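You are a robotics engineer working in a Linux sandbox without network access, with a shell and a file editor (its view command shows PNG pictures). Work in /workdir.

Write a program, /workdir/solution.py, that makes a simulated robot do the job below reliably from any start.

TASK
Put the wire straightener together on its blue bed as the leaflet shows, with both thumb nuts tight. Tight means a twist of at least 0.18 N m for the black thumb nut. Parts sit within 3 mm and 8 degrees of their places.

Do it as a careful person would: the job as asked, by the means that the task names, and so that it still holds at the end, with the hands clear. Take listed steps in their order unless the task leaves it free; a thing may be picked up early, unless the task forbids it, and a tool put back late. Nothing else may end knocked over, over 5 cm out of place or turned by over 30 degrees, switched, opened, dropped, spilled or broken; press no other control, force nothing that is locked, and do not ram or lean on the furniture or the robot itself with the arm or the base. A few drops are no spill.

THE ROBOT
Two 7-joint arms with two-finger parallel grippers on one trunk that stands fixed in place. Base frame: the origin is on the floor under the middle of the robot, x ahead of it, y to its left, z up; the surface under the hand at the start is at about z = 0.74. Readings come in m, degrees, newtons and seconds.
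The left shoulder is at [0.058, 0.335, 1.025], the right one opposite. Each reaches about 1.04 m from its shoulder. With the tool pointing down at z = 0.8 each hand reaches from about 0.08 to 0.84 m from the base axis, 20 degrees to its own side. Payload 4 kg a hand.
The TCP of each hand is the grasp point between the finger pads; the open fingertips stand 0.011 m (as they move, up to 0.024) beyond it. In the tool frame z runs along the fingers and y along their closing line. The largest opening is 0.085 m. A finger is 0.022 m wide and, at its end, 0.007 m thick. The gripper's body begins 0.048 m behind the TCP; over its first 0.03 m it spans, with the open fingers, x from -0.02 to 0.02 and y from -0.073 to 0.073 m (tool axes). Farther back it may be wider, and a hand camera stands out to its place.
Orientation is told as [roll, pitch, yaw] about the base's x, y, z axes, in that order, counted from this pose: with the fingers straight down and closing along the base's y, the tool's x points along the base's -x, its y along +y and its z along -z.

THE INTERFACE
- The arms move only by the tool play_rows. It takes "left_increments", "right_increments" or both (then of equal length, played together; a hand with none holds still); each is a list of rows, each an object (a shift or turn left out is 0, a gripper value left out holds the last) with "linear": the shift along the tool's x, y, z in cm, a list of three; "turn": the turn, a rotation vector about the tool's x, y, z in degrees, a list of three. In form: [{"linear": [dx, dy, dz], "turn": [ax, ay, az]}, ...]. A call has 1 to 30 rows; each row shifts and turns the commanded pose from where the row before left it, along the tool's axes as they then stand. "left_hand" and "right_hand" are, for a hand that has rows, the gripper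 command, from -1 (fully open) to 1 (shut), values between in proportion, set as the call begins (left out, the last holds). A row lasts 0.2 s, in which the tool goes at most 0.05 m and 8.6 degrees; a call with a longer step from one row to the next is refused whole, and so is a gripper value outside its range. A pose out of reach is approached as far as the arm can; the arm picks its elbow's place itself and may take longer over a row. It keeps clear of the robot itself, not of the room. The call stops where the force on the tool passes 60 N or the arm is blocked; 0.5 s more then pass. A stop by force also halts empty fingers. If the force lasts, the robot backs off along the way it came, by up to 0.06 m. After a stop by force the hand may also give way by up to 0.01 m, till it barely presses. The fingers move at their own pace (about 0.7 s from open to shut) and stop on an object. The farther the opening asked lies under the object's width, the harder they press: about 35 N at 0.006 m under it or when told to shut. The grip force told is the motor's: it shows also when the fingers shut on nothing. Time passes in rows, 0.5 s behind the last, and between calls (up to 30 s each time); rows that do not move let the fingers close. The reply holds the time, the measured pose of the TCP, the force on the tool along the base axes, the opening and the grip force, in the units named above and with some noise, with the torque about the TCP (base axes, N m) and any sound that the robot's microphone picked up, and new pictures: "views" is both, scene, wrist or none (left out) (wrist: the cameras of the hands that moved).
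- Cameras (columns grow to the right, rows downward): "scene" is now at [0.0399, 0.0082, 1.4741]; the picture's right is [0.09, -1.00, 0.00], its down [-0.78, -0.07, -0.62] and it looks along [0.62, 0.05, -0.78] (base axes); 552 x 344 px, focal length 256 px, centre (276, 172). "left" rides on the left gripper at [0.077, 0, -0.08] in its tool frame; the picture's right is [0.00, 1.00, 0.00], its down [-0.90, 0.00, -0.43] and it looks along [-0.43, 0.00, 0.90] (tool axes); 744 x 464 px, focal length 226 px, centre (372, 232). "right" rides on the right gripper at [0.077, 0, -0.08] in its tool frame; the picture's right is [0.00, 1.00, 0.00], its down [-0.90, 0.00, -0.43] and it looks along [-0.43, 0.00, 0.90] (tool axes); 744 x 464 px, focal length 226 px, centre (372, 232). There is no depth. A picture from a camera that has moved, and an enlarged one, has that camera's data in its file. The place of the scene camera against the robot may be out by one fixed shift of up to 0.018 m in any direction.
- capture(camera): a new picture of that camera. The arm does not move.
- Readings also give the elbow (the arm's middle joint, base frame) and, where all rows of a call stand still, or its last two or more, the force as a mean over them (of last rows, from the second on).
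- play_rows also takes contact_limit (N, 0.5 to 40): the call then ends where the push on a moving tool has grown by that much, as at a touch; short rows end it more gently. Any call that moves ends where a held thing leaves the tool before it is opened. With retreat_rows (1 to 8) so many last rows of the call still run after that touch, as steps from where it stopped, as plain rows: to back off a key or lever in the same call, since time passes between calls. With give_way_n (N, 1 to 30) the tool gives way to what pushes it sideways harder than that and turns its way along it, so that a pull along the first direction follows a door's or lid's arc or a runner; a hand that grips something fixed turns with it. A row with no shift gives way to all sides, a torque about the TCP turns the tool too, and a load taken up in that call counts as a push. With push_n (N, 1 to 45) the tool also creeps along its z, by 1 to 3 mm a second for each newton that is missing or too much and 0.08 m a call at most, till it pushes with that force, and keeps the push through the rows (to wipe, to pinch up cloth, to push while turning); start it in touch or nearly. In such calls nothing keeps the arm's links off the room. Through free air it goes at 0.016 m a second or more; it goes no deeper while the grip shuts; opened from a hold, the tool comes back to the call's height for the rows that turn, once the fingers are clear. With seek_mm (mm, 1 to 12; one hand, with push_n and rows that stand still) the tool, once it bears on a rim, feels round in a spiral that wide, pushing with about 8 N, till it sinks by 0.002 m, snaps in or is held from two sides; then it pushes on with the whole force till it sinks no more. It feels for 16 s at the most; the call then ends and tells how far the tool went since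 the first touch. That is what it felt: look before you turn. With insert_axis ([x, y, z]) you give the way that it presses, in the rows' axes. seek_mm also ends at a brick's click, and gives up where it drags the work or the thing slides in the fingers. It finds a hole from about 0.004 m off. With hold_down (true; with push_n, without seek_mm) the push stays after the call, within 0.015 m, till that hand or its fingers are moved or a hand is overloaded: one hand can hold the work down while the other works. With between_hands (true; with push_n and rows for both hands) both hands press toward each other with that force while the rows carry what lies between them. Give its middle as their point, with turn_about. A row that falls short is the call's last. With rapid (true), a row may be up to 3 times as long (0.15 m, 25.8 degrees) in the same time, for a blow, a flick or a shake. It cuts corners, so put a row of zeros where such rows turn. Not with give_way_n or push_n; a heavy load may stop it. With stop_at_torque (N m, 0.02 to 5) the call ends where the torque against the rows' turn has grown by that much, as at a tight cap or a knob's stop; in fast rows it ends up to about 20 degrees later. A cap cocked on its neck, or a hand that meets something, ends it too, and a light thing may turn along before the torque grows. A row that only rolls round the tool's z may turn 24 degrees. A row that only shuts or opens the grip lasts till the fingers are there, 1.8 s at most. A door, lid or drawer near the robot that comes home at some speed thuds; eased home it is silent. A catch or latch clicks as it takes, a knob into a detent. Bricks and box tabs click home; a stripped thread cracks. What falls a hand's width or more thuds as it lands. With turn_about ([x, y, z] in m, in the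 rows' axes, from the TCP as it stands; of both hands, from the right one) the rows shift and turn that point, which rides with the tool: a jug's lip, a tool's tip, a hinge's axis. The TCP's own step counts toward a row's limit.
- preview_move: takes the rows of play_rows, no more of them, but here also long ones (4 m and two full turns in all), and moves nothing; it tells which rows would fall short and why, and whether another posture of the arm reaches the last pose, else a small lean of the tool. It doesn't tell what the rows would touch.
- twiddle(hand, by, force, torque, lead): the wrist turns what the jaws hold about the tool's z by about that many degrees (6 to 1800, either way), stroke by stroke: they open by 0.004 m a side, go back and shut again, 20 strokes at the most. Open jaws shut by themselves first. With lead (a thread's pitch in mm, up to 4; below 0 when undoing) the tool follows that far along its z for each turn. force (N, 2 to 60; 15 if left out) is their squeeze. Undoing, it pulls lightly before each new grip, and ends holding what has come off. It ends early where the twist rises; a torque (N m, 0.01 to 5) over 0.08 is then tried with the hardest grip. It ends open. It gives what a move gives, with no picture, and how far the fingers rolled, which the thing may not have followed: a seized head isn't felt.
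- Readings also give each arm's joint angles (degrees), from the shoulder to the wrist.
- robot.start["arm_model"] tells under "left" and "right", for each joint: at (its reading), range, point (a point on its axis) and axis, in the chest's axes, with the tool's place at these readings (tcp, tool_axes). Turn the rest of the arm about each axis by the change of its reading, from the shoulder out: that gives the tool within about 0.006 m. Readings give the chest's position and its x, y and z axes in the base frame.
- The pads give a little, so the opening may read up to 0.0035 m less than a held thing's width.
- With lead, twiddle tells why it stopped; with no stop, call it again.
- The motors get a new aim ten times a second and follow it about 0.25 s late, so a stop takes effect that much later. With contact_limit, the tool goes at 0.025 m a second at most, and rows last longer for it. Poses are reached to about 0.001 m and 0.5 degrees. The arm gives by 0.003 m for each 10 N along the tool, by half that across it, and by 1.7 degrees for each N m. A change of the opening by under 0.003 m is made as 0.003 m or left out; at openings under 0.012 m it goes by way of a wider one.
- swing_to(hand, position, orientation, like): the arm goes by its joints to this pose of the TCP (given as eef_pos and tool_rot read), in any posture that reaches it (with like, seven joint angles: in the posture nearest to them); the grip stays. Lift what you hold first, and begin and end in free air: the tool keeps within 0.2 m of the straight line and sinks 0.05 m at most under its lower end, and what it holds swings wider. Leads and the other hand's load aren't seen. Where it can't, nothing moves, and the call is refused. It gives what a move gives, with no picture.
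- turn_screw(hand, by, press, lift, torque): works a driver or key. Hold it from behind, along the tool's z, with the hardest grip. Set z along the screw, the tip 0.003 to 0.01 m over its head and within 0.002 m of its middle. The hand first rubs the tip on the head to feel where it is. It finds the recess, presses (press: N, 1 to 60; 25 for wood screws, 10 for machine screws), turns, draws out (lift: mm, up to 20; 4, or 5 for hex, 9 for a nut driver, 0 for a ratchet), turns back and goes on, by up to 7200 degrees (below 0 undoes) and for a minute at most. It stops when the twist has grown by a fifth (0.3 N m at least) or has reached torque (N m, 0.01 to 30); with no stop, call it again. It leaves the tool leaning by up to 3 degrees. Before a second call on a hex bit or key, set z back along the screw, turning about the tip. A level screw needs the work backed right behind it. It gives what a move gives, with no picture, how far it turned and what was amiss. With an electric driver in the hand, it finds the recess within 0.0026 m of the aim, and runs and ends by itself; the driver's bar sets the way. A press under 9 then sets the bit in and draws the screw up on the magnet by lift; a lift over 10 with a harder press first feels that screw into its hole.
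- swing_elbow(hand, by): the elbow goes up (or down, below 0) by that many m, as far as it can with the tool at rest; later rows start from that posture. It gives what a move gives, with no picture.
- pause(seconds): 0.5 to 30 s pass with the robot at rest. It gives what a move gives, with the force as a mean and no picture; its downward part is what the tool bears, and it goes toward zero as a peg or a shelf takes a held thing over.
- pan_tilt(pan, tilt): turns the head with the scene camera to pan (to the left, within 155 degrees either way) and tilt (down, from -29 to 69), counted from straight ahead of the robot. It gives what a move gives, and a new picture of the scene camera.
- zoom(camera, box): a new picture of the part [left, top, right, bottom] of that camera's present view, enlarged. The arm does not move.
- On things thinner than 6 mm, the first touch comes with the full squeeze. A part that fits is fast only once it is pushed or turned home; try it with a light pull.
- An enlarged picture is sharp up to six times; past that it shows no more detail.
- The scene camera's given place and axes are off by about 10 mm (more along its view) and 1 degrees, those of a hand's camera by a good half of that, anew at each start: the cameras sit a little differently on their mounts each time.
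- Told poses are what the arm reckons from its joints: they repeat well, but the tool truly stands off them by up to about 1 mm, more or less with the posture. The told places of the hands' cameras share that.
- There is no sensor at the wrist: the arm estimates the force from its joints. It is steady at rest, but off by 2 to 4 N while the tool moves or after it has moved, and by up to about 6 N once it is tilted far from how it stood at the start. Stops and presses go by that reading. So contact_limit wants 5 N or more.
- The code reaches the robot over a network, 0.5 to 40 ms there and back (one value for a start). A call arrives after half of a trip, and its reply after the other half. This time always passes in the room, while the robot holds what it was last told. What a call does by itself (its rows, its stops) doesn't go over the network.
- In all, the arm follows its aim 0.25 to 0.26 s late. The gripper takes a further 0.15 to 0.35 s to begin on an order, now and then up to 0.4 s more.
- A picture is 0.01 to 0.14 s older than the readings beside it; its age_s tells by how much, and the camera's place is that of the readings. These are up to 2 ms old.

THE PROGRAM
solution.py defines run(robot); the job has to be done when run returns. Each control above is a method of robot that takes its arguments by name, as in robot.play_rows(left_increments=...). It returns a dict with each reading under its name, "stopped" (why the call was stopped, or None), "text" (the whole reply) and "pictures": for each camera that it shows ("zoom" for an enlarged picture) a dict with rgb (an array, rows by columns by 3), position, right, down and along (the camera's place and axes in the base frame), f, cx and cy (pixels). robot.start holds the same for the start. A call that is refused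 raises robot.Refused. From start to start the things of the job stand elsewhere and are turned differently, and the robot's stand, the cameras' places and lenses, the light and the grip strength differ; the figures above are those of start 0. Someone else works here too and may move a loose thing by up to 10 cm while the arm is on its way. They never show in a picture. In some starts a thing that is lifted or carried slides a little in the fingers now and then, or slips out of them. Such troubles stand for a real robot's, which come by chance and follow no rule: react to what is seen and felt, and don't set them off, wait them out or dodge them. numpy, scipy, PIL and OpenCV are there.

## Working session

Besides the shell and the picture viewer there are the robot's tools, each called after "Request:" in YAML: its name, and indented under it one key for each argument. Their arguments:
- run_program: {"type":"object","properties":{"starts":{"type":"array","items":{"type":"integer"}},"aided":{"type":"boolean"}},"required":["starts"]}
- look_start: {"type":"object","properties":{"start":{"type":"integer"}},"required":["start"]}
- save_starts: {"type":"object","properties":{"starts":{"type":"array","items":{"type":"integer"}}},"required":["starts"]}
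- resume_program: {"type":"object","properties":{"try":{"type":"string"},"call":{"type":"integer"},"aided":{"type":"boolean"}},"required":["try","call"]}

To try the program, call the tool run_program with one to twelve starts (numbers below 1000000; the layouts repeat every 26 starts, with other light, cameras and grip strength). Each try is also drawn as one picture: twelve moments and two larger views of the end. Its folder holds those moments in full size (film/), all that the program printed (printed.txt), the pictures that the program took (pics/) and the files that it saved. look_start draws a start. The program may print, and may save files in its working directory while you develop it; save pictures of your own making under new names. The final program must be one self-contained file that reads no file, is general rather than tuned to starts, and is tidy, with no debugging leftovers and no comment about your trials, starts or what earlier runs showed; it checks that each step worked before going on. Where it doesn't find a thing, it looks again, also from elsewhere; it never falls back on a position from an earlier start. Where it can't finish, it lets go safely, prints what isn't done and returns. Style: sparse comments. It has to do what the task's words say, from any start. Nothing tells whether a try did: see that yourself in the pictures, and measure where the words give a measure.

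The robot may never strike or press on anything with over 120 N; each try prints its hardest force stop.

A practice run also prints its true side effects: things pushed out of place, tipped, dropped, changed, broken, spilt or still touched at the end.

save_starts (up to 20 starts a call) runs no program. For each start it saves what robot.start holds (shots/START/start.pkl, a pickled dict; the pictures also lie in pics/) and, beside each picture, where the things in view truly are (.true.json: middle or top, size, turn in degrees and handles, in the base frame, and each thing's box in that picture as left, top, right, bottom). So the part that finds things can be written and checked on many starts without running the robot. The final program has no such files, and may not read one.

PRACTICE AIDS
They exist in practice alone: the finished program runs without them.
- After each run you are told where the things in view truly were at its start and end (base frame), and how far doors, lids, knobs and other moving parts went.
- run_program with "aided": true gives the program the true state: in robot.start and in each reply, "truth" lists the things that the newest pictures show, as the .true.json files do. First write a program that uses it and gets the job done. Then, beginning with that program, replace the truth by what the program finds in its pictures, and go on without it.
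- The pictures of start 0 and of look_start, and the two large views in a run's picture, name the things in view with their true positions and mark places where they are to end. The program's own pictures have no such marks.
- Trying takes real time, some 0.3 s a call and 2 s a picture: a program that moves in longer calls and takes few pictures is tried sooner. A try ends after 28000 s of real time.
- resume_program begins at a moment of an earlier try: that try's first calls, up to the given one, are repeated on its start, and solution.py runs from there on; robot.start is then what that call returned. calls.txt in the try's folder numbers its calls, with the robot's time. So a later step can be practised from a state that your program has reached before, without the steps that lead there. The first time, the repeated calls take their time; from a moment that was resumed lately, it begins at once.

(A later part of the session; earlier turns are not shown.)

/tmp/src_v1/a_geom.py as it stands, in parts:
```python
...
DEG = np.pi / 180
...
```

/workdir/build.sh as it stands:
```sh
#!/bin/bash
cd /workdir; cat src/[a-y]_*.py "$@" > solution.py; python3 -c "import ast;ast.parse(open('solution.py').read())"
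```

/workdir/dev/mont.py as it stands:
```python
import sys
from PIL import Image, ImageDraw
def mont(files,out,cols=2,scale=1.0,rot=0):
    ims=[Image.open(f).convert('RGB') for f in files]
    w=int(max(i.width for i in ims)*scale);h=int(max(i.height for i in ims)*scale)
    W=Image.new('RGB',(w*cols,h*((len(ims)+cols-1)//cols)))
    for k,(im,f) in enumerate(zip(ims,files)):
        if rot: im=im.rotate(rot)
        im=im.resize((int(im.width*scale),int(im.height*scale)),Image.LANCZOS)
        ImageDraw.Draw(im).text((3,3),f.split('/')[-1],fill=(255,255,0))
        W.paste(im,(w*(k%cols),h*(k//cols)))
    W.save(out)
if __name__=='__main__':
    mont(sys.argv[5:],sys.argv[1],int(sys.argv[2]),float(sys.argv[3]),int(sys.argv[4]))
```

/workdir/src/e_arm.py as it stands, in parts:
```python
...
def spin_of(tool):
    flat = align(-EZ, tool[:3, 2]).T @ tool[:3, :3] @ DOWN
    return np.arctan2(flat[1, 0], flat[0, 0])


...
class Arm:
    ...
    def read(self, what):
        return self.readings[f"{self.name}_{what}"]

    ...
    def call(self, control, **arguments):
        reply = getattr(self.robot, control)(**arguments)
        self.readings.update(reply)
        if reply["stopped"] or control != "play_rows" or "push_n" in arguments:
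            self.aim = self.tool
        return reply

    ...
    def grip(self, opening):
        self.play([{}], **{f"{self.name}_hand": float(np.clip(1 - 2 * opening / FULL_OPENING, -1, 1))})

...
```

View /workdir/runs/017_start0/film.png

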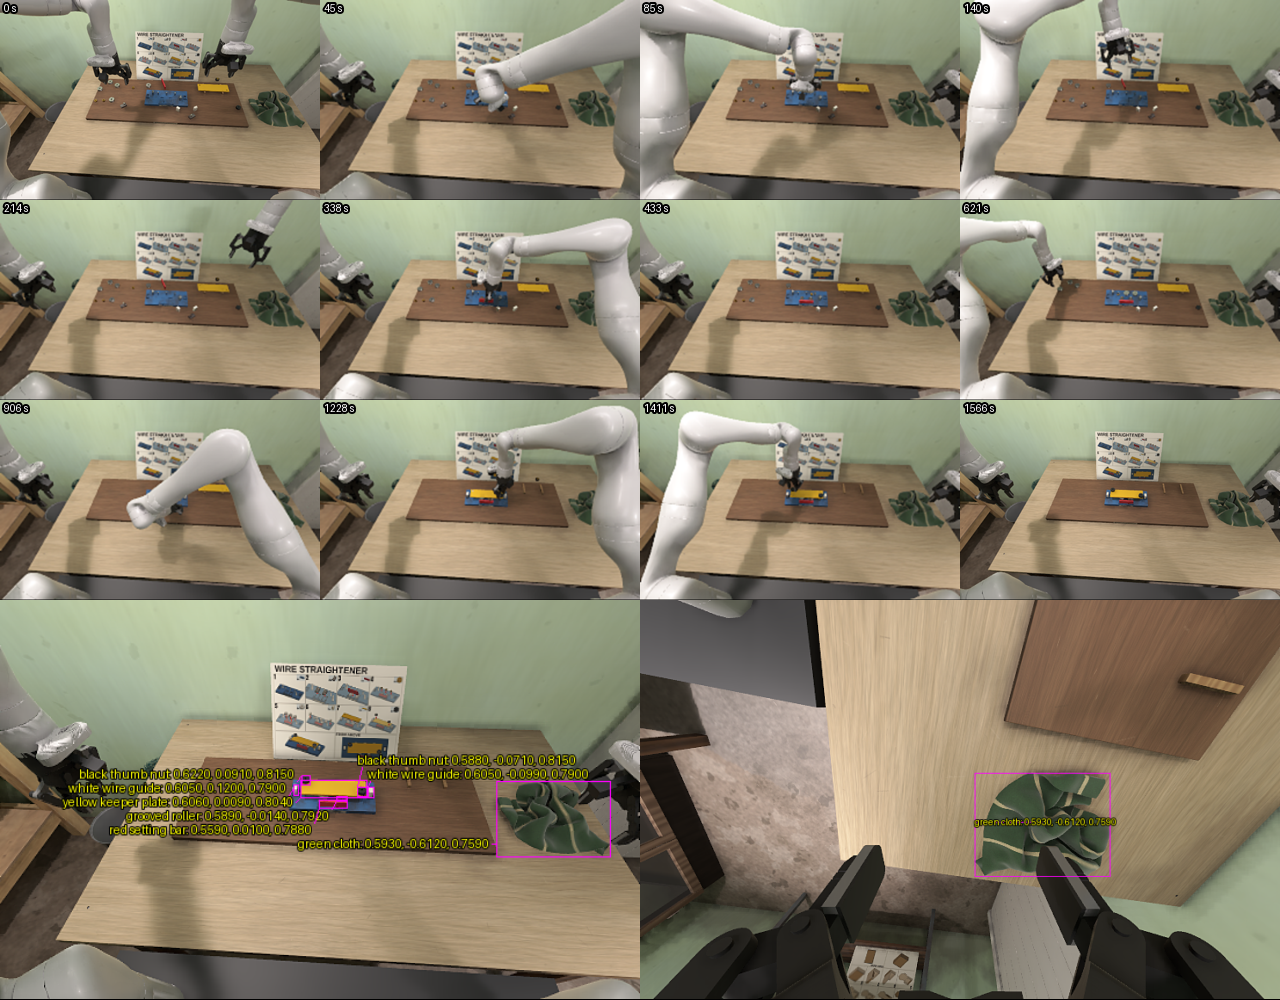

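```bash
cd /workdir; for s in 0 5 12; do echo "=== $s"; grep -v -E "^  (spot|bed|in hand|shift)|^refit|^  shut" runs/017_start$s/log.txt | cut -c1-175; done
```

```text
=== 0
cal right 6 [606.16, 9.67, 775.27]
cal left 6 [604.42, 10.02, 774.44]
  study [570.0, 383.0, 764.0] spacer 0.54 spacer 0.68 0.56
survey 236.2 {}
block (-22.6, -25, 0) t 236.2 at [486.0, -134.0, 769.0] right cost 0.82 True lean 0.0 0.0
  short [0.02, 0.88, 1.12] [-1.1, 0.0, 4.6] gap 6.0 None
  seated 0.89 0.68 [0.28, -0.4, 0.12] [0.02, -0.76, 0.47]
block (-22.6, 25, 0) t 284.0 at [539.0, 257.0, 769.0] left cost 0.82 True lean 0.0 0.0
  short [-0.52, 0.27, -0.35] [-1.9, -0.6, -1.4] gap 6.0 None
  seated 0.89 0.73 [0.17, 0.2, 0.13] [-0.08, -0.91, 0.37]
bar (-45.2, 0, 0) t 310.2 at [720.0, 32.0, 769.0] right cost 0.64 True lean 10.0 9.0
  GO right None [-1.31, 1.39, 1.18] 0.17 [23.0, 69.0, -30.2, 30.9, 31.5, 74.5, -19.9]
  short [0.81, 1.4, 9.43] [-0.3, -2.0, 1.8] gap 6.0 stopped in row 5 (right hand):
  SEEK [-1.09, -0.6, -1.17] [-0.2, -1.3, 2.4] stopped in row 3 (right hand): it sank and bears again, or is held from two sides; the commanded pose is now the measured one
  seated 0.68 1.0 [-0.27, -0.37, 0.06] [0.45, -0.09, 0.04]
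spacer (17, -50, 0) t 353.0 at [682.0, 224.0, 761.0] left cost 0.64 True lean 0.0 0.0
spacer (17, -50, 0) t 375.9 at [623.0, 258.0, 762.0] left cost 0.6 True lean 0.0 0.0
  GO left stopped in row 18 (left hand): the held thing left the tool; the commanded pose is now the measured one [0.43, 0.39, -0.09] 0.24 [31.5, 61.8, -5.2, 43.1, 4.7, 75.3, 
  LOST [623.2, -39.7, 835.5]
  GO right None [2.57, -1.13, -1.06] 0.47 [3.1, 56.8, -69.5, 37.0, 42.2, 103.4, 118.0]
spacer (17, -50, 0) t 413.3 at [625.0, -23.0, 780.0] left cost 1.6 True lean 0.0 0.0
  short [0.09, -0.47, 0.35] [-0.5, 1.0, 1.4] gap 3.5 None
  seated 0.76 1.0 [0.14, -0.29, -0.09] [0.33, -0.5, 0.0]
spacer (17, 0, 0) t 454.1 at [570.0, 383.0, 763.0] left cost 0.66 True lean 0.0 0.0
  short [0.63, 0.14, -0.1] [-3.6, 0.5, 0.8] gap 6.0 None
  seated 0.92 1.0 [-0.23, -0.27, -0.07] [0.15, 0.42, -0.0]
spacer (17, 50, 0) t 483.0 at [564.0, 429.0, 762.0] left cost 0.8 True lean 0.0 0.0
  NO ROOM True 0.0
  down [0.58, 0.75, 0.67] stopped in row 8 (left hand): 
spacer (17, 50, 0) t 515.7 at [499.0, 27.0, 761.0] left cost 0.84 True lean 0.0 0.0
  short [-0.02, -0.28, -0.03] [-2.0, 0.0, 0.5] gap 6.0 None
  seated 0.82 1.0 [-0.4, -0.33, -0.06] [0.46, 0.15, -0.0]
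roller (17, -50, 10) t 542.8 at [705.0, 128.0, 764.0] left cost 0.21 True lean 0.0 0.0
  short [0.52, -0.21, 0.24] [-2.0, 0.1, 0.9] gap 6.0 None
  seated 0.77 1.0 [-0.48, -0.13, -0.09] [0.4, 0.25, 0.01]
roller (17, 0, 10) t 574.7 at [576.0, 334.0, 764.0] left cost 0.2 True lean 0.0 0.0
  short [0.16, 0.08, -0.08] [-3.0, -0.7, 0.6] gap 6.0 None
  seated 0.78 1.0 [0.04, 0.32, -0.17] [0.34, -0.1, -0.01]
roller (17, 50, 10) t 607.3 at [659.0, 432.0, 764.0] left cost 0.22 True lean 0.0 0.0
  short [0.16, -0.04, -0.02] [0.5, -0.2, 1.6] gap 2.3 None
  seated 0.78 1.0 [-0.29, 0.22, -0.15] [0.5, -0.24, -0.0]
roller (-16.4, -25, 10) t 639.2 at [695.0, 330.0, 763.0] left cost 0.23 True lean 0.0 0.0
  GO left stopped in row 5 (left hand): the held thing left the tool; the commanded pose is now the measured one [95.77, 308.51, -14.42] 13.0 [-0.1, 55.2, -7.7, 61.3, 7.0, 64.
  LOST [683.9, 293.7, 818.8]
roller (-16.4, -25, 10) t 668.3 at [695.0, 337.0, 763.0] left cost 0.23 True lean 0.0 0.0
  short [-1.16, -0.38, 16.23] [-2.0, 0.1, -0.4] gap 6.0 stopped in row 4 (left hand): 
  SEEK [1.44, 0.52, -0.47] [-3.8, 2.9, 5.7] None
  seated 0.88 1.0 [0.31, 0.28, 0.21] [0.04, 0.29, -0.0]
roller (-16.4, 25, 10) t 734.2 at [723.0, 383.0, 764.0] left cost 1.25 True lean 0.0 0.0
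  GO left stopped in row 13 (left hand): the held thing left the tool; the commanded pose is now the measured one [64.89, 161.29, -14.18] 47.74 [1.3, 54.4, -24.1, 67.4, 22.1, 
  LOST [648.8, 197.8, 819.7]
roller (-16.4, 25, 10) t 763.3 at [664.0, 226.0, 763.0] left cost 1.25 True lean 0.0 0.0
  short [-0.55, 0.31, -0.1] [-2.0, 0.3, 0.3] gap 2.3 None
  seated 0.7 1.0 [-1.16, 0.12, 0.15] [0.14, 2.88, -0.01]
guide (0, -110, 0) t 812.2 at [532.0, -155.0, 771.0] right cost 0.05 True lean 0.0 0.0
guide (0, -110, 0) t 840.3 at [533.0, -156.0, 771.0] right cost 0.05 True lean 0.0 0.0
  short [0.95, 0.26, 7.83] [1.0, -0.5, 2.1] gap 6.0 stopped in row 5 (right hand):
  SEEK [-2.25, 1.26, -1.07] [0.1, -3.0, 1.5] stopped in row 3 (right hand): it sank and bears again, or is held from two sides; the commanded pose is now the measured one
  seated 0.79 0.0 [0.27, 0.45, 0.27] [0.12, -0.29, -0.17]
  seated 0.84 0.52 [0.16, 0.05, 0.05] [-0.99, -0.62, 0.68]
guide (0, 110, 0) t 872.5 at [523.0, -59.0, 771.0] right cost 16.92 False lean 51.0 39.0
guide (0, 110, 0) t 907.4 at [528.0, -60.0, 771.0] left cost 0.26 True lean 0.0 0.0
  GO left None [3.0, -0.85, 0.14] 0.65 [28.8, 53.2, -23.7, 64.7, 20.6, 66.4, -16.4]
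  SLID? 0.9 0.93
  short [0.2, -0.38, 1.34] [-1.4, -0.7, 3.5] gap 6.0 None
  seated 0.83 0.32 [-0.6, -0.0, 0.31] [0.41, 0.59, 0.53]
plate (0, 0, 26.5) t 937.6 at [700.0, -281.0, 774.0] right cost 0.39 True lean 0.0 0.0
  short [0.67, 0.49, 16.15] [1.2, -1.4, 1.5] gap 6.0 stopped in row 4 (right hand):
  SEEK [-0.53, -1.01, 0.25] [1.9, -1.0, -0.3] stopped in row 3 (right hand): it sank and bears again, or is held from two sides; the commanded pose is now the measured one
  seated 0.93 1.0 [0.76, -0.69, 0.34] [0.13, -0.22, -0.0]
nut (-17, -81, 37.5) t 970.4 at [558.0, -402.0, 765.0] right cost 0.18 True lean 0.0 0.0
  short [-0.23, 0.1, 4.77] [1.4, -0.5, 1.0] gap 6.0 stopped in row 4 (right hand):
  SEEK [-1.23, 1.8, -0.33] [-0.8, -5.4, 10.1] None
  seated 0.85 0.62 [-0.29, 0.12, 1.13] [0.79, 0.44, -0.0]
tighten right 0.0 1018.6
  nut height 0.87 5.88
  twiddle None 930.0 6 [-1.0, 0.03, -1.89] [1.8, -2.2, 0.9] -164.6 None 1090.1
  nut height 0.86 3.36
  twiddle None 930.0 6 [-0.77, -0.12, -3.16] [1.3, -1.7, 1.6] -163.5 None 1165.3
  nut height 0.86 0.89
  twiddle the twist at the wrist rose to the torque asked for 300.0 4 [-1.12, -0.28, -0.55] [1.5, -0.7, 0.9] -51.1 None 1207.2
  nut height 0.85 -0.04
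  twiddle the twist at the wrist rose to the torque asked for 0.0 2 [-0.14, 0.67, 0.15] [0.9, -1.2, 0.3] 17.5 None 1227.7
  nut height 0.83 -0.01
nut (17, 81, 37.5) t 1231.7 at [810.0, -335.0, 747.0] right cost 19.9 False lean 39.0 51.0
  GO right stopped in row 30 (right hand): the held thing left the tool; the commanded pose is now the measured one [-0.44, -0.36, 21.72] 0.38 [-3.4, 73.4, -50.8, 75.8, 5.5, 7
  LOST [392.6, -10.2, 798.1]
nut (17, 81, 37.5) t 1273.9 at [410.0, -12.0, 747.0] left cost 0.19 True lean 0.0 0.0
  short [0.58, 0.22, -0.42] [-0.4, 0.8, 2.4] gap 6.0 None
  seated 0.75 0.43 [0.6, 0.29, -0.06] [0.42, -0.35, 0.0]
tighten left 0.0 1340.7
  nut height 0.71 6.08
  twiddle None 890.0 6 [0.5, -0.48, -1.09] [-2.2, 0.2, -1.1] 164.5 None 1411.4
  nut height 0.72 3.59
  twiddle None 890.0 6 [0.98, -0.46, -1.78] [-1.6, 0.5, -2.1] 163.9 None 1484.8
  nut height 0.73 1.04
  twiddle the twist at the wrist rose to the torque asked for 389.0 5 [0.27, 0.49, 0.48] [-0.9, -1.2, -0.3] 4.7 None 1537.2
  nut height 0.74 -0.14
  twiddle the twist at the wrist rose to the torque asked for 17.0 2 [0.32, 0.96, 0.37] [-2.2, -0.8, -1.8] 32.5 None 1557.6
  nut height 0.75 -0.06
END 1566.4
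=== 5
cal right 6 [604.59, 109.26, 775.09]
cal left 6 [605.84, 111.43, 774.22]
survey 193.8 {}
block (-22.6, -25, 0) t 193.8 at [528.0, 311.0, 769.0] left cost 0.83 True lean 0.0 0.0
  short [0.74, -0.43, -0.11] [-0.2, 0.2, 3.2] gap 6.0 None
  seated 0.9 0.75 [0.27, 0.12, -0.06] [-0.19, -1.05, 0.4]
block (-22.6, 25, 0) t 245.8 at [528.0, 376.0, 769.0] left cost 0.83 True lean 0.0 0.0
  short [0.71, -0.19, 0.4] [-0.5, 0.1, 3.1] gap 6.0 None
  seated 0.9 0.74 [0.29, 0.29, -0.11] [-0.1, -1.05, 0.4]
bar (-45.2, 0, 0) t 266.2 at [604.0, -104.0, 769.0] left cost 0.06 True lean 0.0 0.0
  short [1.37, -0.21, 5.52] [-0.7, -0.7, 2.3] gap 6.0 stopped in row 5 (left hand): 
  SEEK [-0.83, -0.11, 0.62] [-0.6, -1.4, 2.5] stopped in row 3 (left hand): it sank and bears again, or is held from two sides; the commanded pose is now the measured one
  seated 0.83 1.0 [-0.4, -0.07, 0.03] [-0.12, -0.04, 0.04]
spacer (17, -50, 0) t 294.8 at [706.0, 145.0, 761.0] left cost 0.7 True lean 0.0 0.0
  short [-0.17, -0.65, -0.09] [-0.4, -0.7, 3.1] gap 6.0 None
  seated 0.9 1.0 [-0.02, 0.06, -0.07] [0.07, 0.14, -0.0]
spacer (17, 0, 0) t 319.6 at [707.0, 354.0, 761.0] left cost 0.61 True lean 0.0 0.0
  short [0.2, -0.76, 24.4] [0.1, 0.0, 1.1] gap 6.0 stopped in row 4 (left hand): 
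  SEEK [-1.1, 0.14, -0.0] [-0.1, -0.4, 1.3] stopped in row 3 (left hand): it sank and bears again, or is held from two sides; the commanded pose is now the measured one
  seated 0.94 1.0 [-0.3, 0.22, -0.06] [0.07, 0.23, -0.0]
spacer (17, 50, 0) t 350.3 at [654.0, 435.0, 761.0] left cost 0.84 True lean 0.0 0.0
  short [-0.08, -0.51, 0.0] [-0.6, -0.1, 5.3] gap 6.0 None
  seated 0.88 1.0 [0.39, -0.14, -0.08] [0.23, -0.1, 0.0]
roller (17, -50, 10) t 377.4 at [748.0, 267.0, 763.0] left cost 0.41 True lean 0.0 0.0
  short [-0.83, -0.19, -0.56] [-1.1, -0.4, 2.6] gap 6.0 None
  seated 0.74 1.0 [0.08, 0.22, -0.18] [0.26, 0.54, -0.0]
roller (17, 0, 10) t 411.4 at [556.0, 464.0, 763.0] left cost 0.2 True lean 0.0 0.0
  short [-0.11, 0.04, -0.02] [-1.2, -0.5, 5.7] gap 6.0 None
  seated 0.83 1.0 [0.22, 0.37, -0.16] [0.15, 0.31, -0.01]
roller (17, 50, 10) t 442.4 at [778.0, 506.0, 754.0] left cost 16.04 False lean 9.0 10.0
  down [0.92, -0.37, 1.07] None
roller (17, 50, 10) t 483.4 at [679.0, 495.0, 763.0] left cost 0.21 True lean 0.0 0.0
  short [0.17, 0.06, -0.07] [-0.8, 0.6, 2.4] gap 6.0 None
  seated 0.78 1.0 [0.41, -0.05, -0.15] [0.42, -0.12, 0.01]
roller (-16.4, -25, 10) t 512.2 at [376.0, 0.0, 754.0] right cost 9.11 False lean 38.0 50.0
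  down [0.38, 0.11, 1.07] None
roller (-16.4, -25, 10) t 552.2 at [519.0, -78.0, 763.0] left cost 0.23 True lean 0.0 0.0
  short [-0.01, 0.11, 0.2] [-1.7, 0.3, 5.5] gap 6.0 None
  seated 0.9 1.0 [0.45, 0.58, 0.15] [-0.09, 0.08, -0.01]
roller (-16.4, 25, 10) t 583.8 at [730.0, 432.0, 763.0] left cost 1.25 True lean 0.0 0.0
  short [0.14, -0.15, -0.27] [-1.1, -0.9, 2.7] gap 3.5 None
  seated 0.85 1.0 [0.44, 0.18, 0.03] [0.03, 0.17, -0.0]
guide (0, -110, 0) t 610.4 at [424.0, -112.0, 748.0] right cost 14.32 False lean 0.0 0.0
  down [-0.33, -0.03, -0.69] None
guide (0, -110, 0) t 664.8 at [374.0, -1.0, 748.0] left cost 8.17 False lean 38.0 50.0
  down [-0.44, -0.29, 1.34] None
guide (0, -110, 0) t 721.3 at [518.0, -77.0, 771.0] left cost 0.05 True lean 0.0 0.0
  short [-0.58, -0.05, -0.55] [-0.5, -1.0, 4.7] gap 3.5 None
  seated 0.83 0.0 [0.69, 0.5, 0.21] [0.03, -0.41, -0.29]
  seated 0.86 0.34 [0.01, 0.8, 0.4] [-0.87, 0.22, -0.9]
guide (0, 110, 0) t 752.9 at [456.0, 17.0, 771.0] left cost 0.05 True lean 0.0 0.0
  short [-0.27, 0.16, 6.96] [-1.3, -0.1, 2.2] gap 6.0 stopped in row 5 (left hand): 
  SEEK [-0.77, -0.44, -1.24] [-1.2, -1.8, 2.8] stopped in row 3 (left hand): it sank and bears again, or is held from two sides; the commanded pose is now the measured one
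  seated 0.85 0.0 [1.08, 0.27, 0.17] [-0.03, -1.45, -0.1]
  seated 0.85 0.47 [0.15, 0.13, 0.3] [0.86, 0.03, 0.58]
plate (0, 0, 26.5) t 787.6 at [699.0, -181.0, 773.0] right cost 0.56 True lean 0.0 0.0
  short [0.34, -0.93, 15.9] [1.5, 0.9, 0.0] gap 6.0 stopped in row 4 (right hand):
  SEEK [0.34, 1.07, -0.1] [-0.9, 1.6, 3.0] stopped in row 3 (right hand): it sank and bears again, or is held from two sides; the commanded pose is now the measured one
  seated 0.94 1.0 [0.64, -0.73, 0.32] [0.11, 0.05, -0.03]
nut (-17, -81, 37.5) t 820.1 at [633.0, -283.0, 764.0] right cost 0.19 True lean 0.0 0.0
  short [0.23, -0.69, 3.86] [0.3, 0.5, 0.0] gap 6.0 stopped in row 4 (right hand):
  SEEK [-0.27, 1.81, -0.24] [-0.4, 0.3, 1.6] stopped in row 3 (right hand): it sank and bears again, or is held from two sides; the commanded pose is now the measured one
  seated 0.92 0.48 [-0.26, -0.18, 1.05] [-0.06, 0.67, -0.0]
tighten left 0.0 858.3
  GO left None [-0.63, -0.59, -2.4] 0.28 [9.7, 58.6, -49.4, 63.0, 42.4, 75.2, -4.2]
  nut height 0.81 5.85
  twiddle None 890.0 6 [-0.53, -1.25, -3.25] [-0.2, 0.0, 2.5] 165.2 None 936.0
  nut height 0.8 3.61
  twiddle None 880.0 6 [-0.55, -1.25, -1.16] [-0.1, -0.2, 1.9] 157.7 None 1008.8
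  nut height 0.8 1.68
  twiddle the twist at the wrist rose to the torque asked for 404.0 5 [0.26, -0.73, -0.93] [-0.8, 0.6, 1.7] 13.2 None 1061.8
  nut height 0.82 0.73
  twiddle the twist at the wrist rose to the torque asked for 2.0 2 [-0.7, 0.24, -0.24] [-0.4, -0.2, 1.2] 26.5 None 1081.1
  nut height 0.74 1.02
nut (17, 81, 37.5) t 1085.1 at [574.0, -186.0, 764.0] left cost 0.87 True lean 10.0 9.0
  short [-0.28, 0.03, 1.73] [-3.6, 0.8, 8.0] gap 6.0 None
  seated 0.74 0.31 [0.03, -0.04, 2.06] [0.44, -0.05, 0.01]
tighten left 0.0 1112.5
  nut height 0.72 5.9
  twiddle None 880.0 6 [-0.08, -0.79, -3.63] [-0.4, -0.4, 1.6] 159.8 None 1183.5
  nut height 0.73 3.23
  twiddle None 880.0 6 [0.23, -0.76, -3.27] [-0.2, -0.1, 0.8] 160.9 None 1257.5
  nut height 0.72 0.84
  twiddle the twist at the wrist rose to the torque asked for 404.0 5 [0.68, -0.84, -0.97] [-0.3, -1.2, 0.2] 28.4 None 1309.8
  nut height 0.74 -0.2
  twiddle the twist at the wrist rose to the torque asked for 2.0 2 [-0.15, 0.09, 0.04] [-1.0, 0.5, 1.5] 29.9 None 1328.4
  nut height 0.74 -0.24
END 1336.5
=== 12
cal right 6 [654.94, 10.63, 775.29]
cal left 6 [655.29, 9.11, 774.54]
survey 205.5 {}
block (-22.6, -25, 0) t 205.5 at [568.0, 242.0, 770.0] left cost 0.84 True lean 0.0 0.0
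  short [-0.15, 0.72, -0.13] [-0.1, 1.4, 2.3] gap 6.0 None
  seated 0.9 0.69 [0.27, -0.57, -0.03] [-0.32, -0.79, -0.14]
block (-22.6, 25, 0) t 265.2 at [601.0, 402.0, 769.0] left cost 1.02 True lean 0.0 0.0
  GO left stopped in row 14 (left hand): the held thing left the tool; the commanded pose is now the measured one [-13.82, 154.52, 6.57] 62.81 [5.2, 49.6, -17.1, 74.7, 15.4, 5
  LOST [618.3, 188.8, 823.7]
block (-22.6, 25, 0) t 288.4 at [613.0, 219.0, 770.0] left cost 0.82 True lean 0.0 0.0
  short [0.85, 0.97, 0.06] [1.4, 0.5, 0.7] gap 6.0 stopped in row 3 (left hand): 
  seated 0.89 0.72 [0.28, -0.54, -0.04] [-0.13, -0.89, 0.05]
bar (-45.2, 0, 0) t 314.3 at [650.0, -183.0, 770.0] right cost 0.06 True lean 0.0 0.0
  short [0.8, 0.01, -0.17] [-0.4, 0.0, 1.1] gap 3.5 None
  seated 0.7 1.0 [0.5, 0.07, 0.04] [0.28, -1.33, 0.64]
spacer (17, -50, 0) t 345.9 at [684.0, 162.0, 762.0] left cost 1.53 True lean 10.0 9.0
  short [-0.15, -0.93, 26.13] [0.5, 0.0, 0.9] gap 3.5 stopped in row 6 (left hand): 
  SEEK [-0.05, 2.17, -0.27] [-0.2, -0.5, 2.1] stopped in row 3 (left hand): it sank and bears again, or is held from two sides; the commanded pose is now the measured one
  seated 0.88 1.0 [0.23, 0.38, -0.07] [-0.0, 0.41, -0.0]
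spacer (17, 0, 0) t 382.1 at [724.0, 351.0, 762.0] left cost 0.62 True lean 0.0 0.0
  short [1.0, -0.85, 26.03] [0.6, 0.1, 1.0] gap 6.0 stopped in row 5 (left hand): 
  SEEK [0.0, 1.65, -0.37] [0.0, -0.3, 1.5] stopped in row 3 (left hand): it sank and bears again, or is held from two sides; the commanded pose is now the measured one
  seated 0.91 1.0 [0.32, 0.16, -0.07] [-0.08, 0.34, -0.0]
spacer (17, 50, 0) t 414.4 at [667.0, 426.0, 762.0] left cost 0.83 True lean 0.0 0.0
  short [2.02, -0.34, 26.06] [0.1, 0.1, 1.0] gap 3.5 stopped in row 5 (left hand): 
  SEEK [-1.18, 0.76, -0.34] [0.1, -0.8, 1.1] stopped in row 3 (left hand): it sank and bears again, or is held from two sides; the commanded pose is now the measured one
  seated 0.8 1.0 [-0.03, 0.29, -0.07] [-0.46, 0.36, -0.01]
roller (17, -50, 10) t 450.7 at [756.0, 169.0, 764.0] left cost 0.9 True lean 9.0 10.0
  short [0.56, -0.28, 16.19] [0.0, 0.1, 0.5] gap 6.0 stopped in row 5 (left hand): 
  SEEK [-0.04, 1.82, -0.41] [0.9, -0.7, 2.0] stopped in row 3 (left hand): it sank and bears again, or is held from two sides; the commanded pose is now the measured one
  seated 0.74 1.0 [-0.1, 0.54, -0.17] [0.17, 0.58, -0.01]
roller (17, 0, 10) t 490.3 at [775.0, 233.0, 764.0] left cost 0.9 True lean 9.0 9.0
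  short [0.37, 0.86, 0.63] [1.7, 2.1, 3.1] gap 6.0 None
  seated 0.86 1.0 [-0.17, -0.15, -0.01] [0.31, 0.16, 0.01]
roller (17, 50, 10) t 519.6 at [788.0, 373.0, 764.0] left cost 0.9 True lean 10.0 9.0
  short [0.61, -0.06, 0.64] [-0.1, 0.4, 4.0] gap 6.0 None
  seated 0.73 1.0 [-0.04, -0.25, 0.09] [0.25, -0.22, 0.0]
roller (-16.4, -25, 10) t 547.6 at [612.0, 171.0, 764.0] left cost 0.21 True lean 0.0 0.0
  GO left stopped in row 6 (left hand): the held thing left the tool; the commanded pose is now the measured one [-21.03, 149.91, -13.95] 97.14 [7.2, 53.2, -24.4, 70.4, 21.9, 
  LOST [617.8, 134.1, 818.9]
roller (-16.4, -25, 10) t 569.5 at [614.0, 156.0, 764.0] left cost 0.2 True lean 0.0 0.0
  short [-0.11, 0.4, 0.32] [0.1, 3.4, 3.3] gap 6.0 None
  seated 0.87 1.0 [0.12, -0.86, 0.15] [0.16, 0.52, -0.01]
roller (-16.4, 25, 10) t 613.6 at [641.0, 271.0, 764.0] left cost 1.0 True lean 0.0 0.0
  short [0.3, 0.51, 14.64] [0.3, -0.9, 0.0] gap 3.5 stopped in row 4 (left hand): 
  SEEK [-3.2, 1.11, 0.54] [13.2, -0.8, 3.6] None
  seated 0.46 1.0 [-0.31, -0.22, 0.07] [-0.33, 0.01, 0.02]
guide (0, -110, 0) t 657.9 at [547.0, -31.0, 771.0] right cost 0.05 True lean 0.0 0.0
  short [-0.12, -0.55, -0.72] [-0.7, 1.1, 0.0] gap 6.0 None
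  seated 0.69 -0.22 [0.21, -0.13, 0.18] [-1.11, -0.81, -0.39]
guide (0, -110, 0) t 709.1 at [654.0, -99.0, 790.0] right cost 0.06 True lean 0.0 0.0
  short [0.02, 0.2, 0.29] [0.3, 1.4, 2.2] gap 6.0 None
  seated 0.73 0.1 [-0.32, 0.56, 0.35] [-0.37, 0.49, -0.13]
  seated 0.81 0.69 [-0.01, 0.02, 0.38] [0.89, -0.14, -0.26]
guide (0, 110, 0) t 760.2 at [498.0, -26.0, 772.0] left cost 0.05 True lean 0.0 0.0
  GO left None [3.71, 0.05, -0.8] 0.75 [18.1, 53.4, -42.1, 74.5, 35.9, 66.0, 55.7]
  short [0.34, 0.25, 6.97] [0.0, 0.0, 0.4] gap 3.5 stopped in row 5 (left hand): 
  SEEK [-1.16, 0.45, -1.03] [0.9, -0.1, 0.6] stopped in row 3 (left hand): it sank and bears again, or is held from two sides; the commanded pose is now the measured one
  seated 0.78 0.0 [0.02, -0.48, 0.29] [-0.06, -0.39, -0.18]
  seated 0.83 0.48 [0.07, -0.18, 0.12] [1.21, -1.02, -1.11]
plate (0, 0, 26.5) t 801.2 at [748.0, -280.0, 775.0] right cost 0.28 True lean 0.0 0.0
  GO right None [0.73, -1.91, 1.02] 0.28 [4.8, 64.5, 3.4, 35.1, -3.1, 80.1, 87.1]
  short [-0.17, 0.53, 16.35] [-1.8, 0.4, -1.9] gap 6.0 stopped in row 4 (right hand):
  SEEK [1.03, 2.63, 0.15] [-0.7, 2.3, -1.2] stopped in row 3 (right hand): it sank and bears again, or is held from two sides; the commanded pose is now the measured one
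  seated 0.82 1.0 [0.56, -0.56, 0.36] [0.2, 0.28, -0.09]
nut (-17, -81, 37.5) t 836.9 at [634.0, -418.0, 765.0] right cost 0.19 True lean 0.0 0.0
  short [0.44, 0.34, 2.94] [-0.1, -0.4, -0.7] gap 6.0 stopped in row 4 (right hand):
  SEEK [-0.36, -0.26, -1.46] [-0.9, -1.5, -0.6] stopped in row 3 (right hand): it sank and bears again, or is held from two sides; the commanded pose is now the measured one
  seated 0.82 0.65 [-0.39, 0.46, 0.34] [0.87, 0.49, -0.01]
tighten right 0.0 874.7
  nut height 0.71 6.13
  twiddle None 920.0 6 [0.47, -0.81, -3.2] [-1.0, -1.6, -0.3] -167.1 None 946.4
  nut height 0.74 3.42
  twiddle None 910.0 6 [-0.33, -1.0, -2.17] [-0.2, -0.3, -2.5] -157.4 None 1021.6
  nut height 0.73 1.07
  twiddle the twist at the wrist rose to the torque asked for 371.0 5 [0.22, -0.62, -0.04] [0.9, 1.2, -2.0] -5.6 None 1073.4
  nut height 0.73 0.1
  twiddle the twist at the wrist rose to the torque asked for 296.0 7 [0.08, -1.34, -0.62] [1.7, -0.4, -1.7] 42.4 None 1142.4
  nut height 0.74 0.11
nut (17, 81, 37.5) t 1147.3 at [683.0, -300.0, 765.0] right cost 0.81 True lean 9.0 9.0
  short [-0.41, -1.05, -1.26] [-0.5, -2.7, 0.2] gap 6.0 stopped in row 4 (right hand):
  seated 0.72 0.63 [-0.67, -0.12, -0.61] [-0.7, 0.14, -0.0]
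tighten left 0.0 1174.8
  GO left None [0.42, -0.58, -1.94] 0.14 [17.1, 58.0, -12.1, 47.4, 10.7, 75.4, 13.9]
  nut height 0.76 5.78
  twiddle None 880.0 6 [-0.1, 0.71, -1.09] [-0.2, -0.4, 0.4] 163.9 None 1252.6
  nut height 0.75 3.62
  twiddle None 870.0 6 [-0.32, 0.76, -1.56] [1.4, -1.1, 0.4] 155.2 None 1326.4
  nut height 0.72 1.23
  twiddle the twist at the wrist rose to the torque asked for 420.0 5 [0.0, 0.61, -1.1] [0.3, -1.0, 0.0] 31.7 None 1379.0
  nut height 0.71 0.34
  twiddle the twist at the wrist rose to the torque asked for 17.0 2 [-0.01, 0.54, 0.14] [0.2, -0.1, 1.1] 33.1 None 1399.2
  nut height 0.7 0.33
END 1408.9
```

```bash
cd /workdir; grep -A45 "^spacer (17, -50" runs/017_start12/log.txt | cut -c1-130; grep -A12 "^plate" runs/017_start12/log.txt | cut -c1-130; grep -A26 "^guide (0, -110, 0) t 657" runs/017_start12/log.txt | cut -c1-130
```

```text
spacer (17, -50, 0) t 345.9 at [684.0, 162.0, 762.0] left cost 1.53 True lean 10.0 9.0
refit spacer 0.82 2.0
  shift [-0.27, 0.91, 0.01] 0.01 gap 6.0
  shut [0.61, -0.35, -0.32] 14.9 16 [1.4, -0.2, 0.9] 26.9
  in hand 0.87 [0.96, -0.57, 0.66] [0.13, -0.84, 0.03]
  bed 0.93 [1.18, -1.58, -0.61] [-0.09, 0.0, -0.08]
  short [-0.15, -0.93, 26.13] [0.5, 0.0, 0.9] gap 3.5 stopped in row 6 (left hand): 
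  SEEK [-0.05, 2.17, -0.27] [-0.2, -0.5, 2.1] stopped in row 3 (left hand): it sank and bears again, or is held from two sides; th
  bed 0.93 [-0.46, 0.46, -0.35] [-0.07, 0.0, -0.07]
  seated 0.88 1.0 [0.23, 0.38, -0.07] [-0.0, 0.41, -0.0]
spacer (17, 0, 0) t 382.1 at [724.0, 351.0, 762.0] left cost 0.62 True lean 0.0 0.0
refit spacer 0.84 2.0
  shift [-0.52, 0.5, 0.01] 0.01 gap 6.0
  shut [0.1, -0.02, 0.22] 16.1 16 [0.1, 0.2, 1.0] 27.3
  in hand 0.87 [0.44, -0.61, -0.63] [0.46, -0.89, 0.0]
  bed 0.88 [-0.12, -0.11, -0.11] [-0.09, -0.01, -0.08]
  short [1.0, -0.85, 26.03] [0.6, 0.1, 1.0] gap 6.0 stopped in row 5 (left hand): 
  SEEK [0.0, 1.65, -0.37] [0.0, -0.3, 1.5] stopped in row 3 (left hand): it sank and bears again, or is held from two sides; the c
  bed 0.91 [0.0, 0.24, -0.08] [-0.07, -0.04, -0.14]
  seated 0.91 1.0 [0.32, 0.16, -0.07] [-0.08, 0.34, -0.0]
spacer (17, 50, 0) t 414.4 at [667.0, 426.0, 762.0] left cost 0.83 True lean 0.0 0.0
refit spacer 0.79 2.0
  shift [-0.43, 0.71, 0.02] 0.01 gap 6.0
  shut [0.44, -0.34, -0.99] 15.6 16 [1.8, 0.3, 0.7] 27.0
  in hand 0.84 [-1.41, -0.5, -0.5] [0.09, -0.41, 0.0]
  bed 0.87 [0.15, -0.18, 0.42] [-0.09, -0.1, -0.07]
  short [2.02, -0.34, 26.06] [0.1, 0.1, 1.0] gap 3.5 stopped in row 5 (left hand): 
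  SEEK [-1.18, 0.76, -0.34] [0.1, -0.8, 1.1] stopped in row 3 (left hand): it sank and bears again, or is held from two sides; the
  bed 0.89 [0.21, 0.12, 0.31] [-0.16, -0.12, -0.08]
  seated 0.8 1.0 [-0.03, 0.29, -0.07] [-0.46, 0.36, -0.01]
roller (17, -50, 10) t 450.7 at [756.0, 169.0, 764.0] left cost 0.9 True lean 9.0 10.0
refit roller 0.8 2.0
  shift [-0.3, 0.96, 0.03] 0.08 gap 6.0
  shut [0.1, 0.01, -0.38] 31.2 32 [-0.2, -0.7, 0.6] 26.7
  in hand 0.7 [-0.56, -0.52, -0.83] [0.55, -5.06, 0.14]
  bed 0.77 [0.03, -0.17, -0.45] [-0.04, -0.13, -0.11]
  short [0.56, -0.28, 16.19] [0.0, 0.1, 0.5] gap 6.0 stopped in row 5 (left hand): 
  SEEK [-0.04, 1.82, -0.41] [0.9, -0.7, 2.0] stopped in row 3 (left hand): it sank and bears again, or is held from two sides; the
  bed 0.79 [0.06, 0.06, 0.37] [0.04, -0.3, -0.08]
  seated 0.74 1.0 [-0.1, 0.54, -0.17] [0.17, 0.58, -0.01]
roller (17, 0, 10) t 490.3 at [775.0, 233.0, 764.0] left cost 0.9 True lean 9.0 9.0
refit roller 0.77 2.0
  shift [-0.33, 1.12, 0.01] 0.01 gap 6.0
  shut [0.18, 0.57, -0.5] 31.9 32 [-0.1, 0.3, 0.8] 27.0
  in hand 0.75 [-0.9, -0.5, -0.46] [1.51, -3.86, 0.33]
  bed 0.9 [-0.62, -0.11, -0.53] [-0.02, -0.31, -0.04]
plate (0, 0, 26.5) t 801.2 at [748.0, -280.0, 775.0] right cost 0.28 True lean 0.0 0.0
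  GO right None [0.73, -1.91, 1.02] 0.28 [4.8, 64.5, 3.4, 35.1, -3.1, 80.1, 87.1]
refit plate 0.78 2.0
  shift [1.07, -0.1, -1.01] 0.05 gap 6.0
  shut [-0.79, 0.07, -0.57] 55.9 56 [1.4, 1.3, 1.0] 26.4
  in hand 0.86 [-0.5, 0.34, 0.73] [-0.65, 0.18, -0.03]
  bed 0.69 [0.16, -2.67, 1.66] [-0.12, 0.04, 0.05]
  short [-0.17, 0.53, 16.35] [-1.8, 0.4, -1.9] gap 6.0 stopped in row 4 (right hand):
  SEEK [1.03, 2.63, 0.15] [-0.7, 2.3, -1.2] stopped in row 3 (right hand): it sank and bears again, or is held from two sides; the
  bed 0.82 [-0.37, 3.66, -0.17] [-0.09, 0.01, 0.1]
  seated 0.82 1.0 [0.56, -0.56, 0.36] [0.2, 0.28, -0.09]
nut (-17, -81, 37.5) t 836.9 at [634.0, -418.0, 765.0] right cost 0.19 True lean 0.0 0.0
refit nut 0.8 0.92
guide (0, -110, 0) t 657.9 at [547.0, -31.0, 771.0] right cost 0.05 True lean 0.0 0.0
refit guide 0.6 0.26
  shift [-1.41, 2.2, 0.01] 0.07 gap 6.0
  shut [-0.17, -0.35, -0.07] 12.0 12 [0.5, -0.1, -1.5] 27.1
  in hand 0.68 [0.23, 0.13, 0.41] [-1.85, 0.75, -0.25]
  bed 0.79 [-0.44, 1.33, 0.96] [-0.12, -0.13, 0.07]
  short [-0.12, -0.55, -0.72] [-0.7, 1.1, 0.0] gap 6.0 None
  bed 0.77 [0.33, 0.04, 0.14] [-0.1, -0.23, 0.07]
  seated 0.69 -0.22 [0.21, -0.13, 0.18] [-1.11, -0.81, -0.39]
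  spot [656.0, -99.0, 791.0] guide 0.68 0.11
  spot [685.0, -97.0, 783.0] None 0.0 None
  spot [701.0, 130.0, 765.0] block 0.03 0.0
  spot [693.0, -60.0, 783.0] block 0.01 0.11
  spot [639.0, 6.0, 806.0] block 0.08 -0.0
guide (0, -110, 0) t 709.1 at [654.0, -99.0, 790.0] right cost 0.06 True lean 0.0 0.0
refit guide 0.65 0.29
  shift [0.24, 0.16, 0.04] 0.7 gap 6.0
  shut [-0.28, -0.34, 0.95] 19.9 20 [0.1, 0.0, 0.2] 26.4
  in hand 0.78 [-0.66, 0.31, -0.13] [-0.09, -0.16, 0.24]
  bed 0.9 [-0.28, 0.1, -0.38] [-0.04, -0.09, 0.12]
  short [0.02, 0.2, 0.29] [0.3, 1.4, 2.2] gap 6.0 None
  bed 0.89 [0.04, 0.06, 0.35] [-0.02, -0.03, 0.07]
  seated 0.73 0.1 [-0.32, 0.56, 0.35] [-0.37, 0.49, -0.13]
  bed 0.7 [-0.23, 0.83, -0.39] [-0.04, -0.11, 0.11]
  seated 0.81 0.69 [-0.01, 0.02, 0.38] [0.89, -0.14, -0.26]
guide (0, 110, 0) t 760.2 at [498.0, -26.0, 772.0] left cost 0.05 True lean 0.0 0.0
  GO left None [3.71, 0.05, -0.8] 0.75 [18.1, 53.4, -42.1, 74.5, 35.9, 66.0, 55.7]
```

```bash
cd /workdir; ls runs/017_start1/pics | sed -n 1,200p | grep png | tr '\n' ' '; awk '$2>=270 && $2<=330' runs/017_start1/calls.txt | tr '\n' ';'
```

```text
000_left.png 000_right.png 000_scene.png 004_right.png 007_zoom.png 010_zoom.png 013_zoom.png 017_zoom.png 020_zoom.png 023_zoom.png 027_zoom.png 030_zoom.png 033_zoom.png 037_zoom.png 040_zoom.png 043_zoom.png 049_left.png 050_zoom.png 051_zoom.png 053_zoom.png 054_zoom.png 055_zoom.png 057_zoom.png 058_zoom.png 060_zoom.png 061_zoom.png 065_left.png 066_zoom.png 067_zoom.png 068_zoom.png 072_right.png 073_zoom.png 075_zoom.png 076_zoom.png 082_zoom.png 089_zoom.png 095_zoom.png 099_zoom.png 111_left.png 112_zoom.png 117_zoom.png 122_zoom.png 129_left.png 130_zoom.png 134_zoom.png 141_left.png 142_zoom.png 147_zoom.png 152_zoom.png 159_left.png 160_zoom.png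 164_zoom.png 170_left.png 171_zoom.png 176_zoom.png 180_zoom.png 183_zoom.png 187_zoom.png 191_left.png 192_zoom.png 196_zoom.png 202_left.png 203_zoom.png 207_zoom.png 210_zoom.png 213_left.png 214_zoom.png 218_zoom.png 224_zoom.png 230_left.png 231_zoom.png 80 273.0 s play_rows;81 274.2 s play_rows;82 275.5 s play_rows;83 280.5 s play_rows;84 282.0 s play_rows;85 282.0 s capture;86 282.6 s zoom;87 316.2 s play_rows;88 321.7 s play_rows;89 323.8 s play_rows;90 323.8 s zoom;
```

```bash
cd /workdir; P=runs/017_start1/pics; python3 dev/mont.py /tmp/m.png 3 0.6 0 $P/111_left.png $P/112_zoom.png $P/117_zoom.png $P/122_zoom.png $P/134_zoom.png $P/147_zoom.png; grep -n -B2 -A8 "guide (0, 110, 0) t 872" runs/017_start0/log.txt | cut -c1-150; grep -A8 "guide (0, -110, 0) t 812" runs/017_start0/log.txt | cut -c1-150; grep guide runs/017_start0/log.txt | head -3;  grep -A8 "t 483.0" runs/017_start0/log.txt | cut -c1-150
```

```text
183-  bed 0.9 [-0.4, -0.15, -0.44] [-0.03, -0.06, 0.08]
184-  seated 0.84 0.52 [0.16, 0.05, 0.05] [-0.99, -0.62, 0.68]
185:guide (0, 110, 0) t 872.5 at [523.0, -59.0, 771.0] right cost 16.92 False lean 51.0 39.0
186-refit guide 0.52 0.24
187-  shift [40.6, -27.41, -35.71] 179.99 gap 0.0
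188-guide (0, 110, 0) t 907.4 at [528.0, -60.0, 771.0] left cost 0.26 True lean 0.0 0.0
189-  GO left None [3.0, -0.85, 0.14] 0.65 [28.8, 53.2, -23.7, 64.7, 20.6, 66.4, -16.4]
190-refit guide 0.58 0.57
191-  shift [-5.26, 1.68, 0.03] 0.17 gap 6.0
192-  shut [0.01, -0.03, 0.31] 20.1 20 [0.1, 1.8, -0.4] 34.4
193-  SLID? 0.9 0.93
guide (0, -110, 0) t 812.2 at [532.0, -155.0, 771.0] right cost 0.05 True lean 0.0 0.0
refit guide 0.58 0.11
refit guide 0.5 0.45
guide (0, -110, 0) t 840.3 at [533.0, -156.0, 771.0] right cost 0.05 True lean 0.0 0.0
refit guide 0.59 0.45
  shift [0.54, 1.54, 0.03] 1.22 gap 6.0
  shut [-0.36, 0.54, -0.43] 12.1 12 [1.2, -0.8, 1.5] 34.9
  in hand 0.84 [-0.95, -0.56, -0.36] [-1.22, 1.19, -0.61]
  bed 0.86 [2.5, -0.36, 1.24] [-0.14, -0.18, 0.04]
  spot [532.0, -161.0, 764.0] guide 0.69 0.11
  spot [524.0, -62.0, 764.0] guide 0.63 0.13
  spot [788.0, -196.0, 746.0] guide 0.22 0.03
spacer (17, 50, 0) t 483.0 at [564.0, 429.0, 762.0] left cost 0.8 True lean 0.0 0.0
refit spacer 0.82 2.0
  shift [-0.22, 0.42, 0.03] 0.02 gap 6.0
  shut [0.24, -0.21, -0.61] 14.8 16 [-4.3, -0.1, -1.3] 34.6
  in hand 0.71 [1.45, -0.29, 0.47] [1.73, 2.3, -0.03]
  bed 0.86 [-0.2, 0.01, 0.37] [-0.03, -0.07, -0.03]
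  NO ROOM True 0.0
  in hand 0.9 [0.57, -0.1, -0.74] [-0.85, -4.82, -0.07]
  down [0.58, 0.75, 0.67] stopped in row 8 (left hand): 
```

View /tmp/m.png

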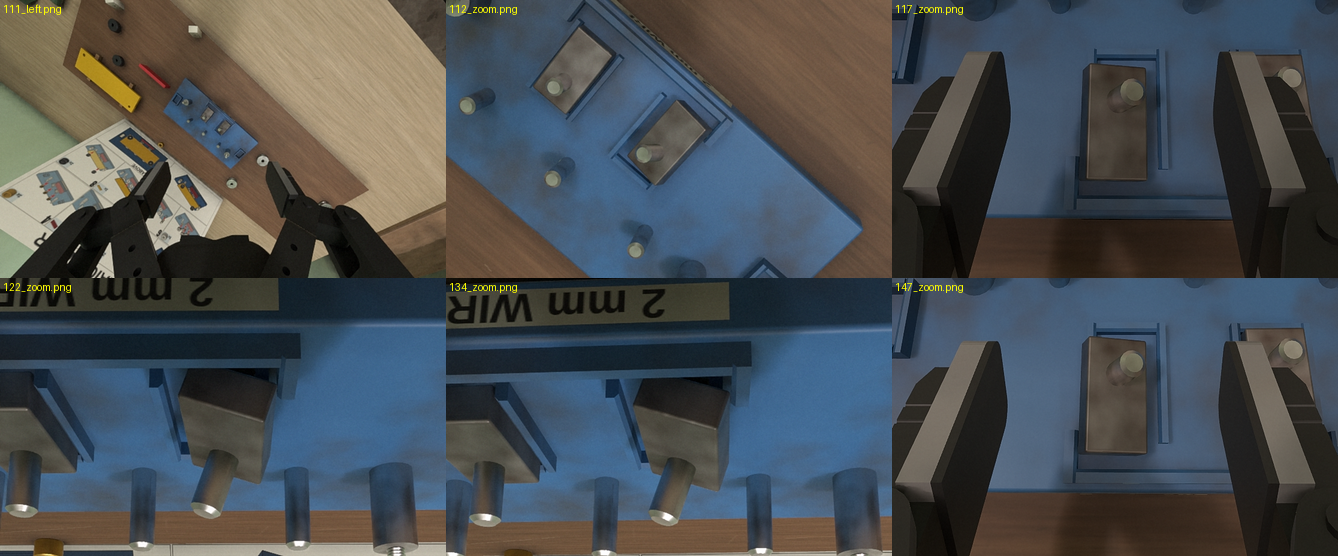

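```bash
cd /workdir; awk '$2>=1070 && $2<=1148' runs/017_start12/calls.txt | tr '\n' ';'; cat > dev/t_torque.py <<'EOF'


def run(robot):
    R = dict(robot.start)
    arm = Arm.__new__(Arm); arm.robot, arm.name, arm.readings = robot, "right", R; arm.aim = arm.tool
    def nut():
        r = robot.capture(camera="right")
        return [(t["centre"], t["yaw"]) for t in r["truth"] if "nut" in t["name"] and t["centre"][2] > 0.8]
    def rep(tag, r):
        print(tag, round(arm.roll / DEG, 1), round(spin_of(arm.tool) / DEG, 1), arm.read("wrist_torque"), arm.read("contact_force"), arm.opening, arm.read("grasp_force"), r["stopped"], r.get("heard"))
    print(nut()); rep("open", R)
    arm.grip(0); rep("shut", R)
    for k in range(14):
        r = arm.call("play_rows", right_increments=[{"turn": [0, 0, 0.5 if k < 6 else 2]}] * 2 + [{}] * 3); rep(f"+{k}", r)
        if k % 3 == 2: print(nut())
    for k in range(12):
        r = arm.call("play_rows", right_increments=[{"turn": [0, 0, -1]}] * 2 + [{}] * 3); rep(f"-{k}", r)
        if k % 3 == 2: print(nut())
EOF
./build.sh dev/t_torque.py
```

```text
358 1073.4 s twiddle;359 1074.2 s play_rows;360 1075.2 s play_rows;361 1077.2 s play_rows;362 1077.9 s play_rows;363 1078.0 s zoom;364 1080.7 s play_rows;365 1142.4 s twiddle;366 1143.2 s play_rows;367 1144.2 s play_rows;368 1146.6 s play_rows;369 1147.3 s play_rows;370 1147.4 s zoom;
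```

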